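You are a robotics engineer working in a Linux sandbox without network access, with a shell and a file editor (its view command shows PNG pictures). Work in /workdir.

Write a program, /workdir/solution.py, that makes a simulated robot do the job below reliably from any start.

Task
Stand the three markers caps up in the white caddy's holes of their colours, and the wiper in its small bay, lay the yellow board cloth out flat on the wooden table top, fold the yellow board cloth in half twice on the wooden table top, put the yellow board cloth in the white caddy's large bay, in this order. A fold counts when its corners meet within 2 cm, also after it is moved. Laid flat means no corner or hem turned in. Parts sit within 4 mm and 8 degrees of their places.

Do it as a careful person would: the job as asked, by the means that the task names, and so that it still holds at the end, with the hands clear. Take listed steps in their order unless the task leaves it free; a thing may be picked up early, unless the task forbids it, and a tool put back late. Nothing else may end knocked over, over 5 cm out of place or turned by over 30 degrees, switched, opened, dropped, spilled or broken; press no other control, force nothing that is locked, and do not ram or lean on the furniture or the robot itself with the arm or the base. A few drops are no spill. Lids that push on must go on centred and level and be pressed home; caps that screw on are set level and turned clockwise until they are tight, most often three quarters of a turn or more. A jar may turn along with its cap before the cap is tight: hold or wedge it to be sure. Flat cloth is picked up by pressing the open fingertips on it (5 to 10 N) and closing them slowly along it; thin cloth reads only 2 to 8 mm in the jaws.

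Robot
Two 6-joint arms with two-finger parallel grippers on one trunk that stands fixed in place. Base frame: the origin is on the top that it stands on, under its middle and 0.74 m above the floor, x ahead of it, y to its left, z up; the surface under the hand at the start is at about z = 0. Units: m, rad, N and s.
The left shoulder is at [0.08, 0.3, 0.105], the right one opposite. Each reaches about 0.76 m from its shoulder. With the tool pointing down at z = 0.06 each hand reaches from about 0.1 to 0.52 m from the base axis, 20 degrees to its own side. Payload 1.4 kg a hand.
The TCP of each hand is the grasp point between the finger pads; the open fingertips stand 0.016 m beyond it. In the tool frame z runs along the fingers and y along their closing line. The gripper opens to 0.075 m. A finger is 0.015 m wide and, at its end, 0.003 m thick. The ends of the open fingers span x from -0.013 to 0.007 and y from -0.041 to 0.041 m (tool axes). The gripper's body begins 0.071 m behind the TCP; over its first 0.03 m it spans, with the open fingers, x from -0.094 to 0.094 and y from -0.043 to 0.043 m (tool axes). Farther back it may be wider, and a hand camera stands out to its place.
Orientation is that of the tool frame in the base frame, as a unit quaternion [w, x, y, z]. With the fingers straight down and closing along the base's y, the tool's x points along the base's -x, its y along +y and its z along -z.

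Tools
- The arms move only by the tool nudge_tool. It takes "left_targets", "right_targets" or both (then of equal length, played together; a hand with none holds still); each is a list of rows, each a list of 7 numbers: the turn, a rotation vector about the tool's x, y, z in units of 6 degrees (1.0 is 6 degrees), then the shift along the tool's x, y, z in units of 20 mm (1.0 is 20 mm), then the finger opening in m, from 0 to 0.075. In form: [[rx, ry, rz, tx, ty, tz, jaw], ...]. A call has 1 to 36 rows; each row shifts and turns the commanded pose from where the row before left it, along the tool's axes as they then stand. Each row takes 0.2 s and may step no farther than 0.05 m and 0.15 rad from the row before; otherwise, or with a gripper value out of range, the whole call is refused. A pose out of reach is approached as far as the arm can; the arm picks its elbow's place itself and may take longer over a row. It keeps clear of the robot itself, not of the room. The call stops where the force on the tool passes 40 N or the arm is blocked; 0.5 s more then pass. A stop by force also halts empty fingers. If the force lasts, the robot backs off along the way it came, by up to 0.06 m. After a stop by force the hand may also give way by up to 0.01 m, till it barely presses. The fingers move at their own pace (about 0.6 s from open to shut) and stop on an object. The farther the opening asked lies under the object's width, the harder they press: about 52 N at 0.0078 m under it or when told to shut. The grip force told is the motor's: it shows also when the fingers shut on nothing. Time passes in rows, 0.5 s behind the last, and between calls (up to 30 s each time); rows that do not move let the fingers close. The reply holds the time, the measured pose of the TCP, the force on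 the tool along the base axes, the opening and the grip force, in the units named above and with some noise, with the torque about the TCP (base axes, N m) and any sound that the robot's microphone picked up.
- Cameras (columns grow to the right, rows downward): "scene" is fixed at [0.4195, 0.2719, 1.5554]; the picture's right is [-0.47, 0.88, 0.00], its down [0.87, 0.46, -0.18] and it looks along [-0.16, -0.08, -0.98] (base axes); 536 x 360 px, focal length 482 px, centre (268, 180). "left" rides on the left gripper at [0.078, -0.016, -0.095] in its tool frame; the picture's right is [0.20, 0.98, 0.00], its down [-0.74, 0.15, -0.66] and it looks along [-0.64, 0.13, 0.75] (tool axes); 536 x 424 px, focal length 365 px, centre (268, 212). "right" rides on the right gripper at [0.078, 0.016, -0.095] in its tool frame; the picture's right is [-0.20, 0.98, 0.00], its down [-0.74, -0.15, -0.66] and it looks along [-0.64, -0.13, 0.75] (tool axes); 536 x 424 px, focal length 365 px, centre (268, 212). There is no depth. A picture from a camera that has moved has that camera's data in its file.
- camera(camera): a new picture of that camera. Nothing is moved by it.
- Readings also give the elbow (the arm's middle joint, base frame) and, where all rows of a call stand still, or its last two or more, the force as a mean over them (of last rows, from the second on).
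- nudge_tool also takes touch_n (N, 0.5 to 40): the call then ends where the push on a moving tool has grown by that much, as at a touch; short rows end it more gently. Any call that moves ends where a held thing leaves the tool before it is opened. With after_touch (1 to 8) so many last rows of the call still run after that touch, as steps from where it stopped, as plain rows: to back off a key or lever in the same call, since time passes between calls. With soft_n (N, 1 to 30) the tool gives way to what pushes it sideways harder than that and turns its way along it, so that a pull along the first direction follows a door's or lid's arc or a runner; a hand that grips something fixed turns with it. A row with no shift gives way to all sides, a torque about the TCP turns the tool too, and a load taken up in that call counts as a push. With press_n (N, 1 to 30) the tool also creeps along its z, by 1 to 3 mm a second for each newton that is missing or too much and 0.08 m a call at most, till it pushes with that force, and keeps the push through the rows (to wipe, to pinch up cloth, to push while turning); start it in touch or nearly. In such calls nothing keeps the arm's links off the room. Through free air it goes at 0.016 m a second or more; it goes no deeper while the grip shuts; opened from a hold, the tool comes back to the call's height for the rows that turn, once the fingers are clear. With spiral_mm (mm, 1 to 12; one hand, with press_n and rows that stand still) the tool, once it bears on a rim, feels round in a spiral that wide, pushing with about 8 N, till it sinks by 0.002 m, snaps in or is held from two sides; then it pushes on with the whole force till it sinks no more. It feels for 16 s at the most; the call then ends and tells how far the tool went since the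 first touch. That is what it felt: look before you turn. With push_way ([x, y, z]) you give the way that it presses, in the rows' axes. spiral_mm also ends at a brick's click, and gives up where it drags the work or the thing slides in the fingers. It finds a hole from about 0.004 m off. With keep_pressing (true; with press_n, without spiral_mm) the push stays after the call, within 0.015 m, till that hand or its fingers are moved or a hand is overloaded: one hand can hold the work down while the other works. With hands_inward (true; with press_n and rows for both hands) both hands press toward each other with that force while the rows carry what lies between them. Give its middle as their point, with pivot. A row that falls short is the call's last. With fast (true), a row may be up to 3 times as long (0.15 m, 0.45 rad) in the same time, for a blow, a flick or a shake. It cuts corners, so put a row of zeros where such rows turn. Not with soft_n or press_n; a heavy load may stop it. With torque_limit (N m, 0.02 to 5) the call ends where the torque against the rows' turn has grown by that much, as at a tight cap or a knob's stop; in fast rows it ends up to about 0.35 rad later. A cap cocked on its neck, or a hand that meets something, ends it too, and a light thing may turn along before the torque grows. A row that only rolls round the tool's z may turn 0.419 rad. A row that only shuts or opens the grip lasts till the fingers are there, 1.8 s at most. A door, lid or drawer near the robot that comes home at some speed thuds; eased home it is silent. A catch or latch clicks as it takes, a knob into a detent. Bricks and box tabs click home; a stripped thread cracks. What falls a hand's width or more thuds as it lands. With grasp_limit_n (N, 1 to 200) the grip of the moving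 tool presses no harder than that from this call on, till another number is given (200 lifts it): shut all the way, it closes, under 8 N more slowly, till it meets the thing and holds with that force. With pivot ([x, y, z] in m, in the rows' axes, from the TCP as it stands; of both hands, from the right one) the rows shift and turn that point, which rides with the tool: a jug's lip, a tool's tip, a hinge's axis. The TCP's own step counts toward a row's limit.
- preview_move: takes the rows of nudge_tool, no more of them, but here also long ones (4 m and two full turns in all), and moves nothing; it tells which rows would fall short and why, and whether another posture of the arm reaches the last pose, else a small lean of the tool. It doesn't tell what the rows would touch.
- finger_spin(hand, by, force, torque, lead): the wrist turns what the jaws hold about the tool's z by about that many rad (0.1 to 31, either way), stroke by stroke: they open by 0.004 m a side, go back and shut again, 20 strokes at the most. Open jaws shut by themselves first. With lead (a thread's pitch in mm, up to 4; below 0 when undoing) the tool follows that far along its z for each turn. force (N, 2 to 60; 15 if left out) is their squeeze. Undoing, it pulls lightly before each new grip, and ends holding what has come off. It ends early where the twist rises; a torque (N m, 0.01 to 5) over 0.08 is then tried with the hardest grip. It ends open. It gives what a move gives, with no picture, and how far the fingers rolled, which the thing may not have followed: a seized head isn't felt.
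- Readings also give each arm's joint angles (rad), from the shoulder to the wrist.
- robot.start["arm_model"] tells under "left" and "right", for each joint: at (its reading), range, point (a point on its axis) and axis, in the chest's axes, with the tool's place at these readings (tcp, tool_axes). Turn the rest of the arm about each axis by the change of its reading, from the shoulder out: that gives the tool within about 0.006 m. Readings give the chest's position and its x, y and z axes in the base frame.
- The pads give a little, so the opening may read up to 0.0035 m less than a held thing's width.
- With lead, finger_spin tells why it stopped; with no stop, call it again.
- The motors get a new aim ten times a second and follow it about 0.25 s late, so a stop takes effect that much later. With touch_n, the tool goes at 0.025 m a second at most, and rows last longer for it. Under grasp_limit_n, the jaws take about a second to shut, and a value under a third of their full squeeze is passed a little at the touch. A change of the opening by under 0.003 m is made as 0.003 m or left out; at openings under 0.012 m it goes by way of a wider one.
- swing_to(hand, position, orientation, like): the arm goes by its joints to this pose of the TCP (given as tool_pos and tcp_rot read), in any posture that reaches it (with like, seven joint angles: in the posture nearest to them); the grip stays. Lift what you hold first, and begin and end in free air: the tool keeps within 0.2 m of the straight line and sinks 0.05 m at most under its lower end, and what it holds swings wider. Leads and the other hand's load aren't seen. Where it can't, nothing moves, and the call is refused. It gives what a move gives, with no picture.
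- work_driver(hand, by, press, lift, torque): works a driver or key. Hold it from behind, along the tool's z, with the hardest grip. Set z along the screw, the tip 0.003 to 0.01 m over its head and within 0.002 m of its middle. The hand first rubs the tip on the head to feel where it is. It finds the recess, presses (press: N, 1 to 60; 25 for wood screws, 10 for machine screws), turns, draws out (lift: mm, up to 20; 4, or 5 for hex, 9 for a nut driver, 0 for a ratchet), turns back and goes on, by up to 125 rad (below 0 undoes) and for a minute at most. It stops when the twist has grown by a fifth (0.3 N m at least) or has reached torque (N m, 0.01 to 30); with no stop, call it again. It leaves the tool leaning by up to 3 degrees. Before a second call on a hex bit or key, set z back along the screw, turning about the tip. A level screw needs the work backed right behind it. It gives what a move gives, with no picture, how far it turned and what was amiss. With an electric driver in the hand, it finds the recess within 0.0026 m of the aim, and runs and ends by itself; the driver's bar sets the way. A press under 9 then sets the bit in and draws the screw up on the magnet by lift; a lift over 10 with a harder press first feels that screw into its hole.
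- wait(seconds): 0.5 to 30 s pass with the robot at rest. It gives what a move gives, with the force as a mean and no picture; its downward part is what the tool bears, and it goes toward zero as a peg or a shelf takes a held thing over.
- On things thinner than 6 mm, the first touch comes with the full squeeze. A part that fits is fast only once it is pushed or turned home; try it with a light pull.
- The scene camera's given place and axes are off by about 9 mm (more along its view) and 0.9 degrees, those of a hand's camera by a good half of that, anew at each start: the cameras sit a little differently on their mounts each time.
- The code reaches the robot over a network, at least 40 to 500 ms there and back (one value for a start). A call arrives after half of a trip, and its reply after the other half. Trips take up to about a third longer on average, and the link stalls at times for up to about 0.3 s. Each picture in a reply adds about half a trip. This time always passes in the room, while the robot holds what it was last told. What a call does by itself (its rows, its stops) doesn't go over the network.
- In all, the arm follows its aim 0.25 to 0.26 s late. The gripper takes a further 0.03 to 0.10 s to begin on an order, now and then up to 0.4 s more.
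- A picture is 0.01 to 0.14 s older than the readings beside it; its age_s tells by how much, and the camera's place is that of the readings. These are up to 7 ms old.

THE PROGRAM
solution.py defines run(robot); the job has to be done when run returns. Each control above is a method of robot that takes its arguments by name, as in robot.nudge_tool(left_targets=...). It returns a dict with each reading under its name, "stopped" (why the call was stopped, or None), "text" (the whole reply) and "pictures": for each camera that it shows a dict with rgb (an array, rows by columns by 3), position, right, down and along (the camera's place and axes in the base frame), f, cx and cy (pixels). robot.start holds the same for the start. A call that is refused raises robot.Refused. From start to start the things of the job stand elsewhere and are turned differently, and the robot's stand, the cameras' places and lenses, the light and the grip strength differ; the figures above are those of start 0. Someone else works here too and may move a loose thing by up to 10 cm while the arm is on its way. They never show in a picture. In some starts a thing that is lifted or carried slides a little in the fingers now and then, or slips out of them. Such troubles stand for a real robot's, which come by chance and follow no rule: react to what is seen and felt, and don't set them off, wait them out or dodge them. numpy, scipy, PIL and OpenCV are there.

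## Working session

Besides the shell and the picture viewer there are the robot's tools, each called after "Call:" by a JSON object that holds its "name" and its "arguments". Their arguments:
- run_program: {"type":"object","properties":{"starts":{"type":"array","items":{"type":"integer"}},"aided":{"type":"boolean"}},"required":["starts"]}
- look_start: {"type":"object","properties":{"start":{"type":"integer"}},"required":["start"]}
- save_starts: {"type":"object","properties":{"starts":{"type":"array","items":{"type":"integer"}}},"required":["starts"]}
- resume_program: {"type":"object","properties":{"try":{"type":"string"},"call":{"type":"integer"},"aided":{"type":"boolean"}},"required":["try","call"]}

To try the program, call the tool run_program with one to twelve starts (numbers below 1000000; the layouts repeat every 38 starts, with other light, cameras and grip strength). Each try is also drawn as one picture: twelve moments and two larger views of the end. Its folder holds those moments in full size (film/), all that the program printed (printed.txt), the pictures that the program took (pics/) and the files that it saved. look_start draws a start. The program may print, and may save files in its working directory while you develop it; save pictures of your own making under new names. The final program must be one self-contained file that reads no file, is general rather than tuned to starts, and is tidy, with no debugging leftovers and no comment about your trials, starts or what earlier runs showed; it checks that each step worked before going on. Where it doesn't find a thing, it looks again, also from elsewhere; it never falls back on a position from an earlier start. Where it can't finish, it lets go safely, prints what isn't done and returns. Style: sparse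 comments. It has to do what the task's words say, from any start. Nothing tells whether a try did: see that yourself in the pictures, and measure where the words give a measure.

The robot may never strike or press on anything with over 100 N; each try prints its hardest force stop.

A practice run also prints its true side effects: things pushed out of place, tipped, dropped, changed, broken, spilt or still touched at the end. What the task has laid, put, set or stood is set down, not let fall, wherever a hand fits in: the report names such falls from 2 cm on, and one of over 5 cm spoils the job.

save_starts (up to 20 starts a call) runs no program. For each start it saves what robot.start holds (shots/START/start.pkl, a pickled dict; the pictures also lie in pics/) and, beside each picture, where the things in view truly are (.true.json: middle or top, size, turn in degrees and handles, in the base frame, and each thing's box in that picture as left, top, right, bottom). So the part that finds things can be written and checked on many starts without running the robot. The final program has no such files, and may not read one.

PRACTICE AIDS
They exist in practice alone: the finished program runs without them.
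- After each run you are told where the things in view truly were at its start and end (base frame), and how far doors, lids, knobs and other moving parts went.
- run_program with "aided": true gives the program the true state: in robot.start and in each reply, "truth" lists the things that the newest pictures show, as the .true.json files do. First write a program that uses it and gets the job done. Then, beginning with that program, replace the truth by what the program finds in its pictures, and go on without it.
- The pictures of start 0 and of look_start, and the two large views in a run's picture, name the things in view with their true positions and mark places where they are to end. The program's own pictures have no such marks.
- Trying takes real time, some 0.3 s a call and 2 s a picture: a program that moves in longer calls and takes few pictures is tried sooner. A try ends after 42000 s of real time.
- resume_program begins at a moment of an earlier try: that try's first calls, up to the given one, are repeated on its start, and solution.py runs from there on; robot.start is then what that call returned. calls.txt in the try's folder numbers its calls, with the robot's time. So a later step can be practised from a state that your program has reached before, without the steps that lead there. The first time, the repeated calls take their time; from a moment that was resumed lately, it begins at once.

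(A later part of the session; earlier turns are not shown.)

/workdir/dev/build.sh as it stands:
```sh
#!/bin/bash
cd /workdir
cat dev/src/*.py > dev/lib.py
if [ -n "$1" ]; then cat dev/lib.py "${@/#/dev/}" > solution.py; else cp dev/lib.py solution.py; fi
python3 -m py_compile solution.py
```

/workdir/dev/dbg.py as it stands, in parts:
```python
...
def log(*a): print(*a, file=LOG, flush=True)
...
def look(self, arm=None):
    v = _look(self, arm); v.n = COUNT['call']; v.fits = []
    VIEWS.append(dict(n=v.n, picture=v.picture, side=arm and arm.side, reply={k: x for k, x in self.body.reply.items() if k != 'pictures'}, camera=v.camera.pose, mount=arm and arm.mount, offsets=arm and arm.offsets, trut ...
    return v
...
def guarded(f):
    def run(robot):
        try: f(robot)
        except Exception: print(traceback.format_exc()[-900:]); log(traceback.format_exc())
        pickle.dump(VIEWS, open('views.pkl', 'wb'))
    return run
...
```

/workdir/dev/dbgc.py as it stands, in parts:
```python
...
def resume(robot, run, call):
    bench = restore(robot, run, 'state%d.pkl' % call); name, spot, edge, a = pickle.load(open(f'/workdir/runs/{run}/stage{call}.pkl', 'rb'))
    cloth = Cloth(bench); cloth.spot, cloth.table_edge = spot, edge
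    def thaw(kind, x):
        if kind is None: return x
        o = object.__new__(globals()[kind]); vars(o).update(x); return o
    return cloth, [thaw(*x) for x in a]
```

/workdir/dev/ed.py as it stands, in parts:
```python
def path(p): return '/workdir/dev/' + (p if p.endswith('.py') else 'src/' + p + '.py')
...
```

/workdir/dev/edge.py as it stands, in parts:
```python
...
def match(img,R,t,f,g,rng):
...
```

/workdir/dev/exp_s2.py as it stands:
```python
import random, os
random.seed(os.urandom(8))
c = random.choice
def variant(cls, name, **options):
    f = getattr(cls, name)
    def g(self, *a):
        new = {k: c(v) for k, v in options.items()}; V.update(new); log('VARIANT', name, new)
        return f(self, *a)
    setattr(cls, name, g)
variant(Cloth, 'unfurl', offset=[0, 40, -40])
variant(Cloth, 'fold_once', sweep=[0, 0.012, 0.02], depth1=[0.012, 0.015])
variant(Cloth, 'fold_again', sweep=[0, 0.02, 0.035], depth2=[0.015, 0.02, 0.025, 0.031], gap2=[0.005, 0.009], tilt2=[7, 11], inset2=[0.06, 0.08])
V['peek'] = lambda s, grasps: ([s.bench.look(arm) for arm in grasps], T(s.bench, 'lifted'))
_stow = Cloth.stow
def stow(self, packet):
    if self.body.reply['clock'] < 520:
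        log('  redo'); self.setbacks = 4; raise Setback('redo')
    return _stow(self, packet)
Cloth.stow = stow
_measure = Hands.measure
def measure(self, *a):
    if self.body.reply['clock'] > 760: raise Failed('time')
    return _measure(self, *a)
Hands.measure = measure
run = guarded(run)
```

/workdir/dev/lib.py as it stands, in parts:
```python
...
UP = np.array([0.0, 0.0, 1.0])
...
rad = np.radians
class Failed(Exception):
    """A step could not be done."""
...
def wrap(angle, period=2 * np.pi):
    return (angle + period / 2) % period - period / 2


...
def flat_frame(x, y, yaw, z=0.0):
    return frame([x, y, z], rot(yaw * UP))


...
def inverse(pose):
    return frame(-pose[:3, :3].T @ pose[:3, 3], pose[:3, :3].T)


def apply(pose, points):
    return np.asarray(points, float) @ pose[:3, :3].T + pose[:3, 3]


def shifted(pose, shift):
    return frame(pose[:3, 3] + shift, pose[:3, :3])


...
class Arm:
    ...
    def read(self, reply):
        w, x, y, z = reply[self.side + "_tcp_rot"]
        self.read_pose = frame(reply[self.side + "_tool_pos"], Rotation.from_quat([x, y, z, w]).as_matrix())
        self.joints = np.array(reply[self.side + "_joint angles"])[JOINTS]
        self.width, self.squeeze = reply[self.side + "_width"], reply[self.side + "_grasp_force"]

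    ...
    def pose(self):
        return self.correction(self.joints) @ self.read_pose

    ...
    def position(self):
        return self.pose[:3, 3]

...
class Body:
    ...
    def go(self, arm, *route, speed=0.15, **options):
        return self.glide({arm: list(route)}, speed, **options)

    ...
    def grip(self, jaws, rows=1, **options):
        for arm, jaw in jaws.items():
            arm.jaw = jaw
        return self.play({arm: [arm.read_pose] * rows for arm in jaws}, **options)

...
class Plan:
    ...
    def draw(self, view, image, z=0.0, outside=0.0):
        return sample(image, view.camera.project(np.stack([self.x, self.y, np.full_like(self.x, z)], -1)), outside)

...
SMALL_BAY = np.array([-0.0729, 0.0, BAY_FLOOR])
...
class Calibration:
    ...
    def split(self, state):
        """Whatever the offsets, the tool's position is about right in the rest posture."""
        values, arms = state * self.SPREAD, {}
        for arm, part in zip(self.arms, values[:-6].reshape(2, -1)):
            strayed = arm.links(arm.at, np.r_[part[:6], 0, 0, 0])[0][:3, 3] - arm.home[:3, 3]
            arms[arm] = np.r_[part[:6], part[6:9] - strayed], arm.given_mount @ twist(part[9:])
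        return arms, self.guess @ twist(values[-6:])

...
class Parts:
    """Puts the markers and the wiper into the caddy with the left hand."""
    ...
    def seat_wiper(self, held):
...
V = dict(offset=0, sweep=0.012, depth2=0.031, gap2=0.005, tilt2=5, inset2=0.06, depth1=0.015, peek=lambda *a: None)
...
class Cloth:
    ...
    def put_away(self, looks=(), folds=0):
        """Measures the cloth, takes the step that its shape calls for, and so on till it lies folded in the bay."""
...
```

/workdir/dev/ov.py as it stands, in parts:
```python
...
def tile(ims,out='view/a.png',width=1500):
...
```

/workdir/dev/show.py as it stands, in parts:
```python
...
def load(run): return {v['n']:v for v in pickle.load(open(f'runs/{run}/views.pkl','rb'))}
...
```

```bash
cd /workdir; cat > dev/t49.py <<'EOF'
# wiper lowering attempts: true wiper pose relative to the true caddy at the picture before each lowering, and outcome
import sys,re,glob; sys.path.insert(0,'dev'); from show import *
for d in sorted(sum([glob.glob(f'runs/{r}_start*') for r in sys.argv[1:]],[])):
    run=d[5:]; V=load(run); L=open(d+'/log.txt').read().splitlines(); on=False; out=[]
    for i,l in enumerate(L):
        if l.startswith('== seat_wiper'): on=True; out.append('|')
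        elif l.startswith('=='): on=False
        if not on: continue
        m=re.match(r'(\d+) camera',l)
        if m: n=int(m[1])
        m=re.match(r'(\d+) t\S+ l\d+ \[(.*?)\].*touch_n',l)
        if m:
            tr={t['name']:t for t in V[n]['truth']}; w=tr.get('orange board wiper'); c=tr.get('white caddy')
            if not w or not c: out.append('?'); continue
            z=float(m[2].split()[2])
            P=flat_frame(*c['middle'][:2],rad(c['turn']-90)) if 'turn' in c else None
            if P is None: print(c); sys.exit()
            e=(apply(inverse(P),w['middle'])-SMALL_BAY)*1000
            out.append('(%.1f %.1f %.0f z%.0f%s)'%(e[0],e[1],wrap(w['turn']-c['turn'],180),z,' STOP' if 'stopped' in l else ''))
    print(run[:3],run[9:],' '.join(out))
EOF
python3 dev/t49.py 053 2>&1 | cut -c1-700
```

```text
{'name': 'white caddy', 'centre': [0.303, 0.665, 0.025], 'size': [0.194, 0.307, 0.05], 'yaw': 90.0, 'tilt': 0, 'foot_top_z': [0.0, 0.05]}
```

```bash
cd /workdir; sed -i "s/P=flat_frame(\*c\['middle'\]\[:2\],rad(c\['turn'\]-90)) if 'turn' in c else None/P=flat_frame(*c['centre'][:2],rad(c['yaw']-90))/; s/w\['middle'\]/w['centre']/; s/w\['turn'\]-c\['turn'\]/w['yaw']-c['yaw']/" dev/t49.py; python3 dev/t49.py 052 053 2>&1 | cut -c1-600; sed -n 1,14p dev/src/d_things.py
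```

```text
052 21 | (-2.1 1.0 0 z36)
052 22 | (-3.1 1.0 1 z47 STOP) (-1.1 1.0 1 z36)
052 23 | (-1.1 1.0 1 z45 STOP) (-0.1 0.0 1 z46 STOP) (-1.1 1.0 1 z36)
052 24 | (-0.1 -2.0 0 z62 STOP) (-0.1 -1.0 1 z58)
052 25 | (-1.1 -3.0 0 z48 STOP) (-2.1 -3.0 1 z47 STOP) (-0.1 -2.0 1 z47 STOP) (-1.1 -3.0 1 z47 STOP) (-0.1 -4.0 0 z48 STOP) (-0.1 -3.0 0 z48 STOP) | (-0.1 -2.0 1 z51 STOP) (-1.1 -2.0 0 z44)
052 26 | (0.9 -3.0 1 z47 STOP) (-1.1 -1.0 1 z41)
052 27 | (-3.1 0.0 0 z38)
052 28 | (-2.1 -1.0 1 z36)
052 29 | (0.9 1.0 1 z48 STOP) (-0.1 0.0 1 z47 STOP) (-0.1 -1.0 1 z48 STOP) (-0.1 0.0 1 z47 STOP) (-0.1 -1.0 0 z48 STOP) | (0.9 -1.0 0 z48 STOP) (0.9 0.0 1 z47 STOP) (0.9 -1.0 1 z48 STOP) (-0.1 -1.0 0 z48 STOP) | (0.9 -1.0 0 z38)
052 30 | (-1.1 0.0 1 z37)
052 31 | (1.9 -3.0 0 z47 STOP) (-0.1 -2.0 1 z47 STOP) (-0.1 -1.0 1 z47 STOP) (0.9 -2.0 0 z47 STOP) (0.9 0.0 1 z46 STOP) | (1.9 -2.0 0 z47 STOP) (0.9 -1.0 0 z47 STOP) (1.9 -1.0 0 z47 STOP) (-0.1 -2.0 0 z47 STOP) (0.9 -2.0 1 z46 STOP) | (2.9 -2.0 1 z44 STOP) (0.9 -2.0 1 z44 STOP) (0.9 -2.0 0 z44 STOP) (-0.1 -1.0 1 z44 STOP) | (1.9 -2.0 0 z48 STOP) (-0.1 0.0 0 z37)
052 32 | (-0.1 -3.0 0 z47 STOP) (-2.1 -2.0 0 z46 STOP) | (-2.1 -1.0 1 z47 STOP) (0.9 -3.0 0 z47 STOP) (-0.1 -3.0 0 z47 STOP) (0.9 -3.0 0 z47 STOP) | (-1.1 -2.0 0 z44 STOP) (-2.1 -3.0 1 z38)
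053 33 | (-2.1 2.0 0 z38)
053 34 | (-0.1 -3.0 0 z45 STOP) (-2.1 -1.0 0 z35)
053 35 | (-1.1 0.0 1 z50 STOP) (-0.1 -1.0 0 z50 STOP) (0.9 -1.0 0 z50 STOP) (-0.1 -1.0 0 z39)
053 36 | (-1.1 -4.0 0 z48 STOP) (-1.1 -3.0 1 z41)
053 37 | (-0.1 -2.0 0 z45 STOP) (-1.1 -3.0 0 z45 STOP) (-1.1 -3.0 1 z45 STOP) (-1.1 -3.0 0 z45 STOP) (-2.1 1.0 1 z36)
053 38 | | (0.9 0.0 0 z49 STOP) (0.9 -1.0 0 z49 STOP) (-1.1 -1.0 1 z49 STOP) (-1.1 0.0 1 z48 STOP) (-0.1 -2.0 1 z50 STOP) | (-0.1 -1.7 0 z45 STOP) (1.9 -1.8 1 z45 STOP) (-0.1 -1.7 1 z44 STOP) (-0.1 -0.7 1 z45 STOP) (1.9 -1.8 1 z44 STOP) | (0.8 -1.5 0 z45 STOP) (-0.2 -0.5 0 z44 STOP) (-0.2 -0.5 0 z44 STOP) | | (0.8 -1.5 1 z49 STOP) (0.8 -1.5 0 z49 STOP) (-0.2 -1.4 1 z49 STOP)
053 39 | (-1.1 0.0 0 z36)
053 40 | (-2.1 0.0 1 z35)
053 41 | (-2.1 1.0 0 z44 STOP) (-2.1 2.0 0 z35)
053 42 | (0.9 -1.0 0 z37)
053 43 | (-1.1 -3.0 0 z46 STOP) (-3.1 -2.0 1 z39)
053 44 | (0.9 -2.0 0 z46 STOP) (-1.1 -3.0 0 z46 STOP) (0.9 -2.0 0 z45 STOP) (-1.1 -2.0 1 z46 STOP) (-0.1 -1.0 1 z45 STOP) | (0.9 -3.0 0 z46 STOP) (-0.1 -2.0 0 z46 STOP) (1.9 -3.0 1 z45 STOP) (-0.1 -3.0 0 z45 STOP) | (-0.1 -3.0 1 z44 STOP) (-0.1 -3.0 1 z44 STOP) (-0.1 -2.0 0 z36)


# The caddy's frame: origin under its middle, x from the holes toward the large bay.
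RIM_TOP, DECK_TOP, BLOCK_TOP, BAY_FLOOR = 0.0264, 0.0151, 0.05, 0.005
LARGE_BAY, BAY_HALF = np.array([0.0565, 0.0, BAY_FLOOR]), 0.093
SMALL_BAY = np.array([-0.0729, 0.0, BAY_FLOOR])
HOLES, RING_RADIUS = np.array([[-0.1308, y, BLOCK_TOP] for y in (-0.06, 0.0, 0.06)]), 0.0175
CADDY_SOLIDS = np.array([
    [(-0.04, -0.097, 0), (0.153, -0.0932, RIM_TOP)], [(-0.04, 0.0932, 0), (0.153, 0.097, RIM_TOP)],
    [(-0.04, -0.097, 0), (-0.036, 0.097, RIM_TOP)], [(0.148, -0.097, 0), (0.153, 0.097, RIM_TOP)],
    [(-0.153, -0.097, 0), (-0.1085, 0.097, BLOCK_TOP)], [(-0.1033, -0.097, 0), (-0.096, 0.097, DECK_TOP)],
    [(-0.1033, -0.097, 0), (-0.04, -0.0575, DECK_TOP)], [(-0.1033, 0.0575, 0), (-0.04, 0.097, DECK_TOP)]])

# A marker's frame: origin at its foot, x toward its cap.
```

```bash
cd /workdir; for s in 33 39 40 43; do echo "--- $s"; grep -h -B1 -A0 "hanging\|TRUTH hang\|close_on\|closed_on\|!!" runs/053_start$s/log.txt | grep -v "^--" | awk '/camera/{n=$1; next} /hanging/{print n, $0; next} /TRUTH/{print substr($0,1,100); next} /close_on|closed_on|!!/{print; next} /t[0-9]/{print substr($0,1,110)}' | sed 's/  */ /g; s/, /,/g' | head -${N:-30}; done | cut -c1-130
```

```text
--- 33
143 hanging [358,123,207] ([378,80,305],36)
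145 hanging [378,80,305] ([400,66,318],47)
147 hanging [417,89,323] ([416,89,324],42)
 TRUTH hang [[[412,87,325],[387,183,404],[341,189,580],[331,111,453]],0.12,0.628]
 close_on [416,89,323] 9
152 t264.9 r5 [327.2 63. 345.4] w74.8 g0 f2 roll-0.1 
 closed_on 14 75
154 hanging [416,89,323] ([417,88,323],47)
156 hanging [417,88,323] ([416,89,323],46)
158 hanging [418,90,323] ([419,90,323],47)
160 hanging [420,91,323] ([417,90,324],42)
 TRUTH hang [[[413,87,325],[388,181,403],[336,186,577],[330,109,455]],0.11,0.628]
 close_on [417,89,323] 109
163 t280.2 r4 [416.6 86.6 328.5] w1.4 g53 f-1 roll0.6 
 closed_on 99 1
--- 39
137 hanging [357,134,214] ([332,182,259],43)
139 hanging [332,182,259] ([343,176,261],38)
141 hanging [358,202,267] ([354,202,262],45)
 TRUTH hang [[[378,94,314],[354,188,261],[379,126,415],[360,124,575]],0.13,0.598]
 close_on [355,198,265] 10
144 t267.0 r4 [353.3 198. 268.1] w1.1 g41 f0 roll0.1 
 closed_on 110 1
146 t271.6 l14 [570.8 253.7 353.4] w3.2 g60 f3 roll-7.1 r14 [532. 57.2 278.3] w0.7 g38 f-8 roll-27.0 
 !! carry the cloth slipped out
169 hanging [358,128,207] ([392,62,292],17)
171 hanging [392,62,292] ([402,56,289],29)
173 hanging [405,63,294] ([400,62,288],59)
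 TRUTH hang [[[388,160,423],[351,135,537],[334,127,311],[402,53,290]],0.16,0.599]
 close_on [401,61,291] 25
176 t330.9 r4 [398.3 58.8 297.8] w2.2 g19 f0 roll0.5 
 closed_on 25 2
--- 40
143 hanging [357,126,212] ([345,150,249],42)
145 hanging [345,150,249] ([348,148,248],28)
147 hanging [350,152,250] ([349,152,274],21)
149 hanging [350,151,258] ([348,153,249],27)
151 hanging [349,151,257] ([351,147,249],42)
153 hanging [347,145,256] ([347,145,248],27)
155 hanging [349,144,256] ([347,144,250],1)
 TRUTH hang [[[324,139,350],[341,145,248],[418,132,342],[370,108,587]],0.13,0.6]
 close_on [347,145,249] 95
160 t328.5 r5 [356.2 51.2 270.4] w74.7 g0 f1 roll0.0 
 closed_on 95 75
162 hanging [347,145,249] ([342,147,247],25)
164 hanging [342,147,247] ([342,149,248],41)
166 hanging [344,150,248] ([345,149,248],26)
168 hanging [346,151,248] ([346,151,266],15)
 TRUTH hang [[[325,135,349],[339,149,248],[417,132,342],[370,108,587]],0.13,0.6]
 close_on [346,150,254] 60
173 t357.5 r5 [297.8 68.8 277.2] w74.7 g0 f2 roll0.1 
 closed_on 60 75
175 hanging [346,150,254] ([345,151,247],21)
177 hanging [345,151,247] ([346,149,248],38)
179 hanging [343,147,247] ([342,148,247],20)
181 hanging [341,146,247] ([341,146,253],7)
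 TRUTH hang [[[326,131,349],[335,145,247],[417,136,342],[370,108,587]],0.13,0.6]
 close_on [341,146,249] 95
186 t380.8 r5 [350.1 51.3 269.6] w74.7 g0 f0 roll-0.0 
 closed_on 95 75
188 hanging [341,146,249] ([331,151,246],7)
188 !! catch the hanging corner was not caught
216 hanging [358,120,209] ([349,137,210],13)
--- 43
 !! pick_marker a thing has moved
156 hanging [359,125,209] ([347,149,250],47)
158 hanging [347,149,250] ([346,149,247],37)
160 hanging [344,147,248] ([343,147,245],16)
 TRUTH hang [[[319,122,347],[340,140,246],[424,123,337],[362,100,573]],0.14,0.592]
 close_on [343,146,247] 109
165 t263.0 r5 [374.3 55.5 268.2] w74.8 g0 f-1 roll0.1 
 closed_on 109 75
167 hanging [343,146,247] ([339,148,245],30)
169 hanging [339,148,245] ([338,149,246],44)
171 hanging [340,150,246] ([341,149,246],33)
173 hanging [343,152,247] ([340,152,243],9)
 TRUTH hang [[[328,111,344],[337,147,245],[422,120,336],[362,100,574]],0.14,0.592]
 close_on [340,150,245] 74
176 t287.2 r4 [339.3 149.5 252.7] w3.6 g19 f-0 roll-0.2 
 closed_on 74 4
180 t294.2 l4 [570.5 268.3 355.8] w2.5 g53 f4 roll-4.0 r4 [535. 51.4 284.2] w2.7 g15 f-13 roll-26.7 
 !! carry the arm fell short
208 hanging [356,122,210] ([360,114,274],39)
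210 hanging [360,114,274] ([375,106,280],37)
212 hanging [388,126,284] ([386,126,281],22)
 TRUTH hang [[[387,168,405],[328,87,543],[329,109,471],[384,125,284]],0.13,0.596]
 close_on [386,125,283] 109
215 t349.7 r4 [385.4 123.4 288.7] w1.9 g20 f-0 roll0.3 
 closed_on 104 2
```

```bash
cd /workdir; sed -n '/^155 camera/,/closed_on/p' runs/053_start40/log.txt | cut -c1-140 | sed 's/  */ /g' | tail -7; sed -n '/^147 camera/,/closed_on/p' runs/053_start33/log.txt | cut -c1-140 | sed 's/  */ /g'| tail -7;  sed -n '/^177 /,/!!/p' runs/053_start43/log.txt | cut -c1-190 | sed 's/  */ /g'| tail -7; python3 - <<'EOF'
import sys; sys.path.insert(0,'dev'); from show import *
ims=[]
for run,ns in (('053_start40',(143,145,147,155)),('053_start33',(143,145,147,164)),('053_start43',(160,177)),('053_start39',(141,145))):
    V=load(run)
    for n in ns:
        im=draw(V[n],0.8,[]); im=np.ascontiguousarray(im[::-1,::-1]); cv2.putText(im,f'{run[9:]} {n}',(4,14),0,.5,(255,255,255)); ims.append(im)
tile(ims,width=1750)
EOF
```

```text
 close_on [347, 145, 249] 95
156 t318.9 r3 [360.4 47.3 272.1] w75.1 g0 f1 roll0.0 
157 t321.5 r8 [344.5 140.8 253.4] w75.1 g0 f-2 roll0.1 
158 t324.9 r4 [345.7 142.3 254.1] w31.8 g58 f1 roll-0.0 
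159 t326.5 r1 [345.5 142.4 254.3] w74.7 g0 f-0 roll-0.1 
160 t328.5 r5 [356.2 51.2 270.4] w74.7 g0 f1 roll0.0 
 closed_on 95 75
 close_on [416, 89, 323] 9
148 t257.7 r16 [326.3 61. 342.9] w75.1 g0 f3 roll-0.4 
149 t259.8 r7 [410.7 89.5 329.4] w75.1 g0 f-2 roll0.4 
150 t262.0 r4 [411.6 89.7 330.4] w0.0 g41 f-0 roll0.5 
151 t263.3 r1 [411.9 89.7 330.4] w74.8 g0 f1 roll0.6 
152 t264.9 r5 [327.2 63. 345.4] w74.8 g0 f2 roll-0.1 
 closed_on 14 75
177 camera right
 TRUTH caught [[[324, 115, 349], [340, 151, 254], [424, 132, 337], [362, 101, 572]], 0.11, 0.592]
178 t290.8 l13 [568. 259.7 361.8] w2.3 g53 f3 roll-5.5 r13 [529.5 49.9 288.5] w2.9 g16 f-3 roll-26.4 
179 t292.6 l3 [571.3 254.1 356.9] w2.3 g53 f1 roll-7.6 r3 [531.5 51.3 276.1] w2.7 g15 f-5 roll-25.5 stopped in row 3 (right hand): the arm was blocked; the commanded pose 
180 t294.2 l4 [570.5 268.3 355.8] w2.5 g53 f4 roll-4.0 r4 [535. 51.4 284.2] w2.7 g15 f-13 roll-26.7 
 !! carry the arm fell short
```

View /workdir/view/a.png

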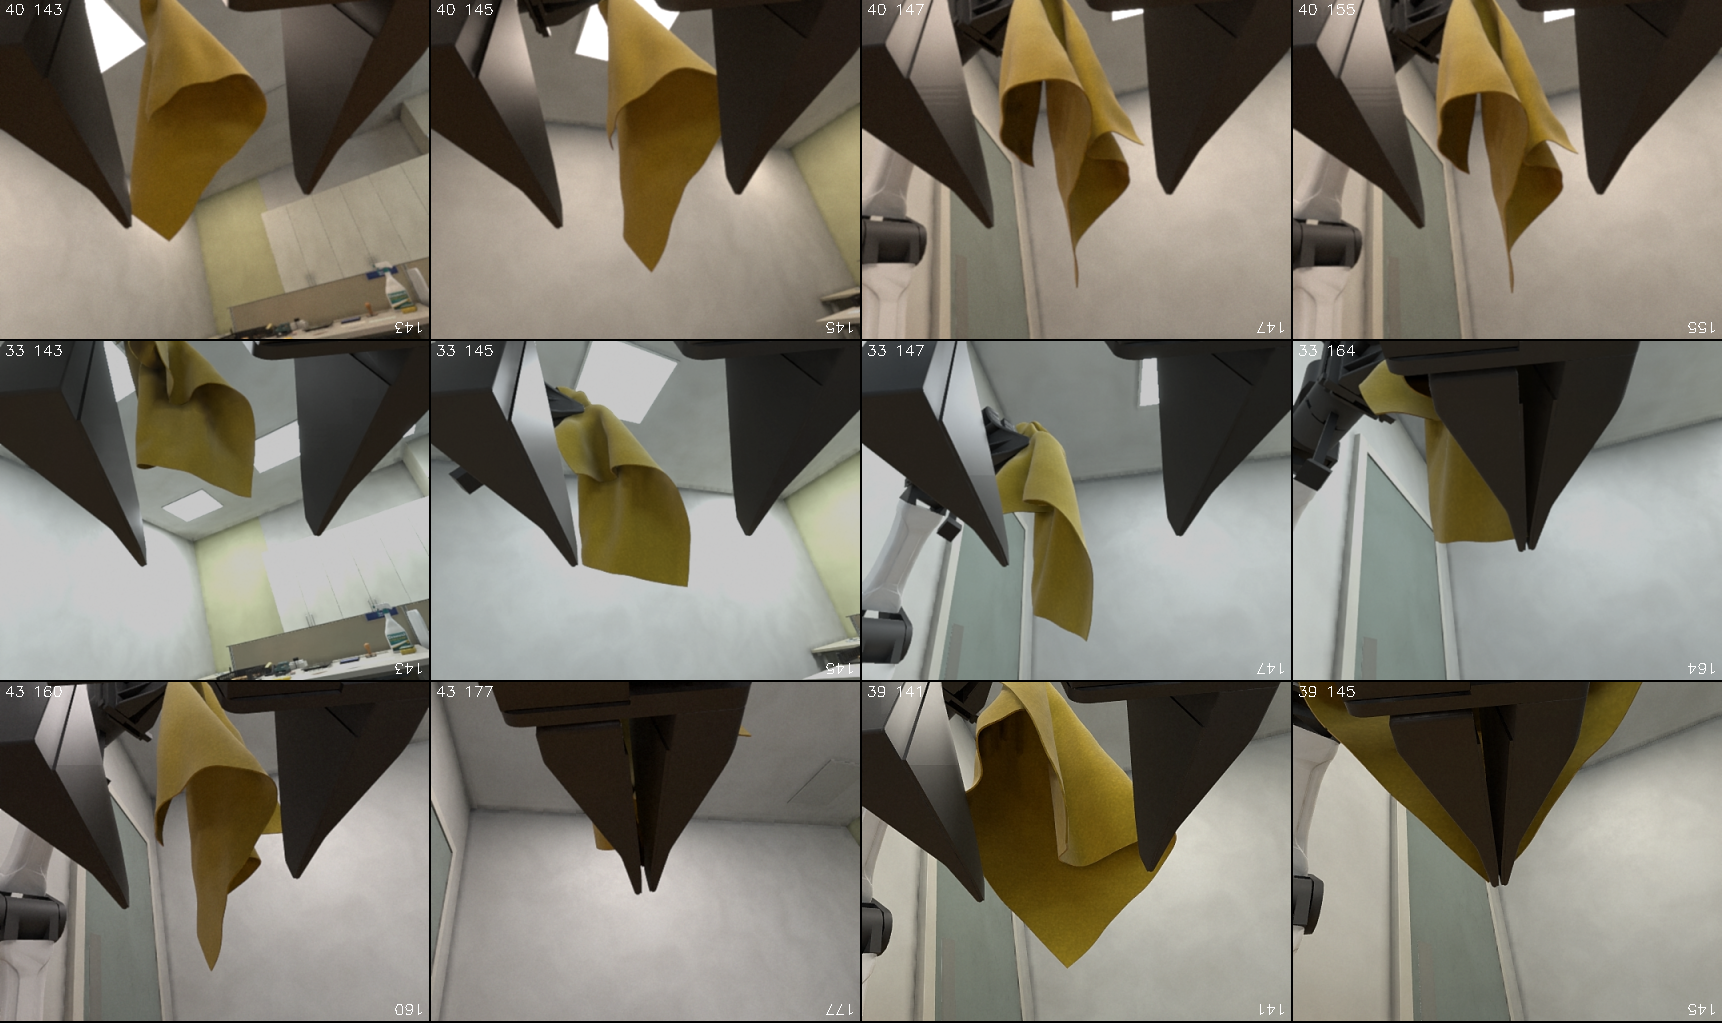

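```bash
cd /workdir; for s in 33 34 36 37 41 42 44 39 43; do echo "$s: $(grep -h spot runs/053_start$s/log.txt)"; grep -h -A5 "TRUTH caught" runs/053_start$s/log.txt | grep -v "camera\|TRUTH high" | head -3 | sed 's/  */ /g; s/\.[0-9]\([] ]\)/\1/g' | cut -c1-150; done
```

```text
33:   spot [334, 124, 0] 0.4980000000000005
 TRUTH caught [[[412, 89, 326], [389, 183, 404], [336, 186, 577], [331, 109, 455]], 0.11, 0.628]
165 t284 l13 [570 285 337] w2 g53 f-6 roll-1 r13 [536 72 324] w1 g53 f-4 roll-29 
167 t288 l15 [255 305 42] w2 g53 f-0 roll-0 r15 [215 100 41. ] w1 g53 f0 roll-5 
34:   spot [336, 120, 0] 0.5
 TRUTH caught [[[299, 96, 346], [422, 113, 235], [346, 72, 322], [346, 93, 586]], 0.14, 0.59]
155 t316 l14 [588 320 329] w2 g50 f4 roll2 r14 [532. 23. 326] w1 g42 f-5 roll-29 
157 t321 l15 [261 346 43] w2 g50 f2 roll0 r15 [201 52 45] w1 g43 f-0 roll-5 
36:   spot [330, 126, 0] 0.4940000000000005
 TRUTH caught [[[390, 92, 311], [361, 91, 263], [263, 70, 456], [312, 79, 591]], 0.1, 0.608]
169 t281 l14 [574 315 327] w2 g61 f-4 roll1 r14 [527 43 327] w1 g57 f2 roll-27 
171 t285 l15 [247 338 44] w2 g60 f2 roll-0 r15 [202 63 42] w1 g57 f0 roll-5 
37:   spot [336, 120, 0] 0.5
 TRUTH caught [[[365, 150, 289], [397, 130, 211], [318, 90, 366], [354, 122, 559]], 0.12, 0.58]
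165 t272 l14 [585 323 329] w2 g58 f0 roll2 r14 [531 25 326. ] w1 g59 f-2 roll-28 
167 t274 l15 [593 325 275. ] w2 g59 f-2 roll1 r15 [537 26. 236] w1 g59 f-1 roll-22 left hand out of reach, approached as far as the arm can: row 3 (ro
41:   spot [336, 120, 0] 0.5
 TRUTH caught [[[346, 127, 284], [384, 77, 215], [301, 194, 369], [318, 124, 540]], 0.14, 0.581]
174 t347 l14 [584. 326 337] w1 g58 f1 roll2 r14 [533. 24 328] w1 g54 f-4 roll-28 
176 t352 l15 [264 342 45] w1 g57 f2 roll0 r15 [208 44 38] w1 g54 f0 roll-5 
42:   spot [332, 124, 0] 0.4960000000000005
 TRUTH caught [[[350, 95, 318], [411, 151, 398], [373, 172, 553], [322, 109, 461]], 0.11, 0.607]
151 t243 l13 [571 284 334] w1 g60 f2 roll-1 r13 [534 71 328] w1 g60 f3 roll-29 
153 t247 l15 [250 305 44] w1 g59 f2 roll0 r15 [210 95 40] w1 g60 f-0 roll-5 
44:   spot [336, 124, 0] 0.5
 TRUTH caught [[[369, 157, 289], [409, 131, 211], [333, 84, 360], [354, 118, 557]], 0.11, 0.579]
247 t413 l13 [584 328 343] w2 g51 f-2 roll2 r13 [529 28 328] w1 g46 f-7 roll-28 
249 t417 l15 [253 347 38] w2 g51 f-0 roll-0 r15 [210. 51. 39] w1 g47 f0 roll-5 
39:   spot [334, 130, 0] 0.4980000000000005
 TRUTH caught [[[373, 144, 317], [344, 206, 265], [383, 160, 415], [360, 124, 575]], 0.13, 0.598]
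146 t271 l14 [570 253 353] w3 g60 f3 roll-7 r14 [532. 57 278] w0 g38 f-8 roll-27 
 !! carry the cloth slipped out
43:   spot [334, 124, 0] 0.4980000000000005
 TRUTH caught [[[324, 115, 349], [340, 151, 254], [424, 132, 337], [362, 101, 572]], 0.11, 0.592]
178 t290 l13 [568. 259 361] w2 g53 f3 roll-5 r13 [529 49 288] w2 g16 f-3 roll-26 
179 t292 l3 [571 254 356] w2 g53 f1 roll-7 r3 [531 51 276] w2 g15 f-5 roll-25 stopped in row 3 (right hand): the arm was blocked; the commanded pose 
```

```bash
cd /workdir; cat > dev/exp_w1.py <<'EOF'
def wiper_test(robot):
    cloth, (held,) = resume(robot, '053_start38', 135); bench = cloth.bench; parts = Parts(bench); body, arm = bench.body, bench.left
    def told(tag):
        bench.look(arm); tr = {t['name']: t for t in body.truth}; w, c = tr.get('orange board wiper'), tr.get('white caddy')
        log('  WIPER', tag, w and (w['centre'], w['yaw']), c and (c['centre'], c['yaw']))
    _lower = parts.lower
    def lower(goal, force=6):
        r = _lower(goal, force)
        if r > 0.008 and arm.width > 0.03:
            told('stopped')
            body.grip({arm: 0.0}, 2, press_n=5, spiral_mm=4, push_way=(-arm.pose[2, :3]).tolist()); log(body.reply['text'][:400])
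            told('spiral'); r = arm.position[2] - goal[2, 3]
            body.go(arm, shifted(arm.pose, 0.035 * UP)); told('lifted')
            COUNT['n'] = COUNT.get('n', 0) + 1
            if COUNT['n'] == 4: raise Failed('enough')
            return 1
        if arm.width > 0.03: told('in'); body.go(arm, shifted(arm.pose, 0.02 * UP)); return 1
        return r
    parts.lower = lower
    with suppress(Failed): parts.seat_wiper(held)
def cloth_test(robot):
    cloth, a = resume(robot, '053_start37', 143)
    cloth.put_away()
run = guarded(lambda robot: (wiper_test if robot.start['clock'] > 260 else cloth_test)(robot))
EOF
sed -i 's/offset=\[0, 40, -40\]/offset=[0, 0, -40]/; s/^run = guarded(run)$/run = guarded(run)/' dev/exp_s2.py
sed 's/< 520/< 0/' dev/exp_s2.py > dev/exp_tmp.py; dev/build.sh dbg.py dbgc.py exp_tmp.py exp_w1.py; sed -n '135p;143p' runs/053_start38/calls.txt | cut -c1-100;  sed -n '143p' runs/053_start37/calls.txt | cut -c1-100
```

```text
135 273.7 s camera
143 290.3 s nudge_tool
143 233.8 s nudge_tool
```

```bash
cd /workdir; cat > dev/cn.sh <<'EOF'
#!/bin/bash
# cn.sh run mycall : the tool's call number for my logged call (preview_move is not counted in my log)
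grep -v preview_move /workdir/runs/$1/calls.txt | sed -n "$2p"; grep -m1 "^$2 " /workdir/runs/$1/log.txt | cut -c1-60
EOF
chmod +x dev/cn.sh; dev/cn.sh 053_start38 135; dev/cn.sh 053_start37 143; head -3 runs/053_start37/calls.txt
```

```text
139 282.0 s nudge_tool
135 t282.0 l1 [342.8 530.2  27.6] w41.1 g52 f1 roll0.0   
146 236.2 s camera
143 camera left
1 1.6 s nudge_tool
2 3.5 s nudge_tool
3 3.6 s camera
```

```bash
cd /workdir; ls; wc -l dev/src/*.py solution.py
```

```text
__pycache__
dev
pics
runs
shots
solution.py
start0
view
   230 dev/src/a_base.py
   170 dev/src/b_motion.py
   231 dev/src/c_vision.py
   232 dev/src/d_things.py
    67 dev/src/e_calibration.py
   105 dev/src/f_bench.py
   255 dev/src/g_parts.py
   119 dev/src/h_outline.py
   296 dev/src/i_hands.py
   201 dev/src/j_cloth.py
    20 dev/src/k_main.py
  2118 solution.py
  4044 total
```

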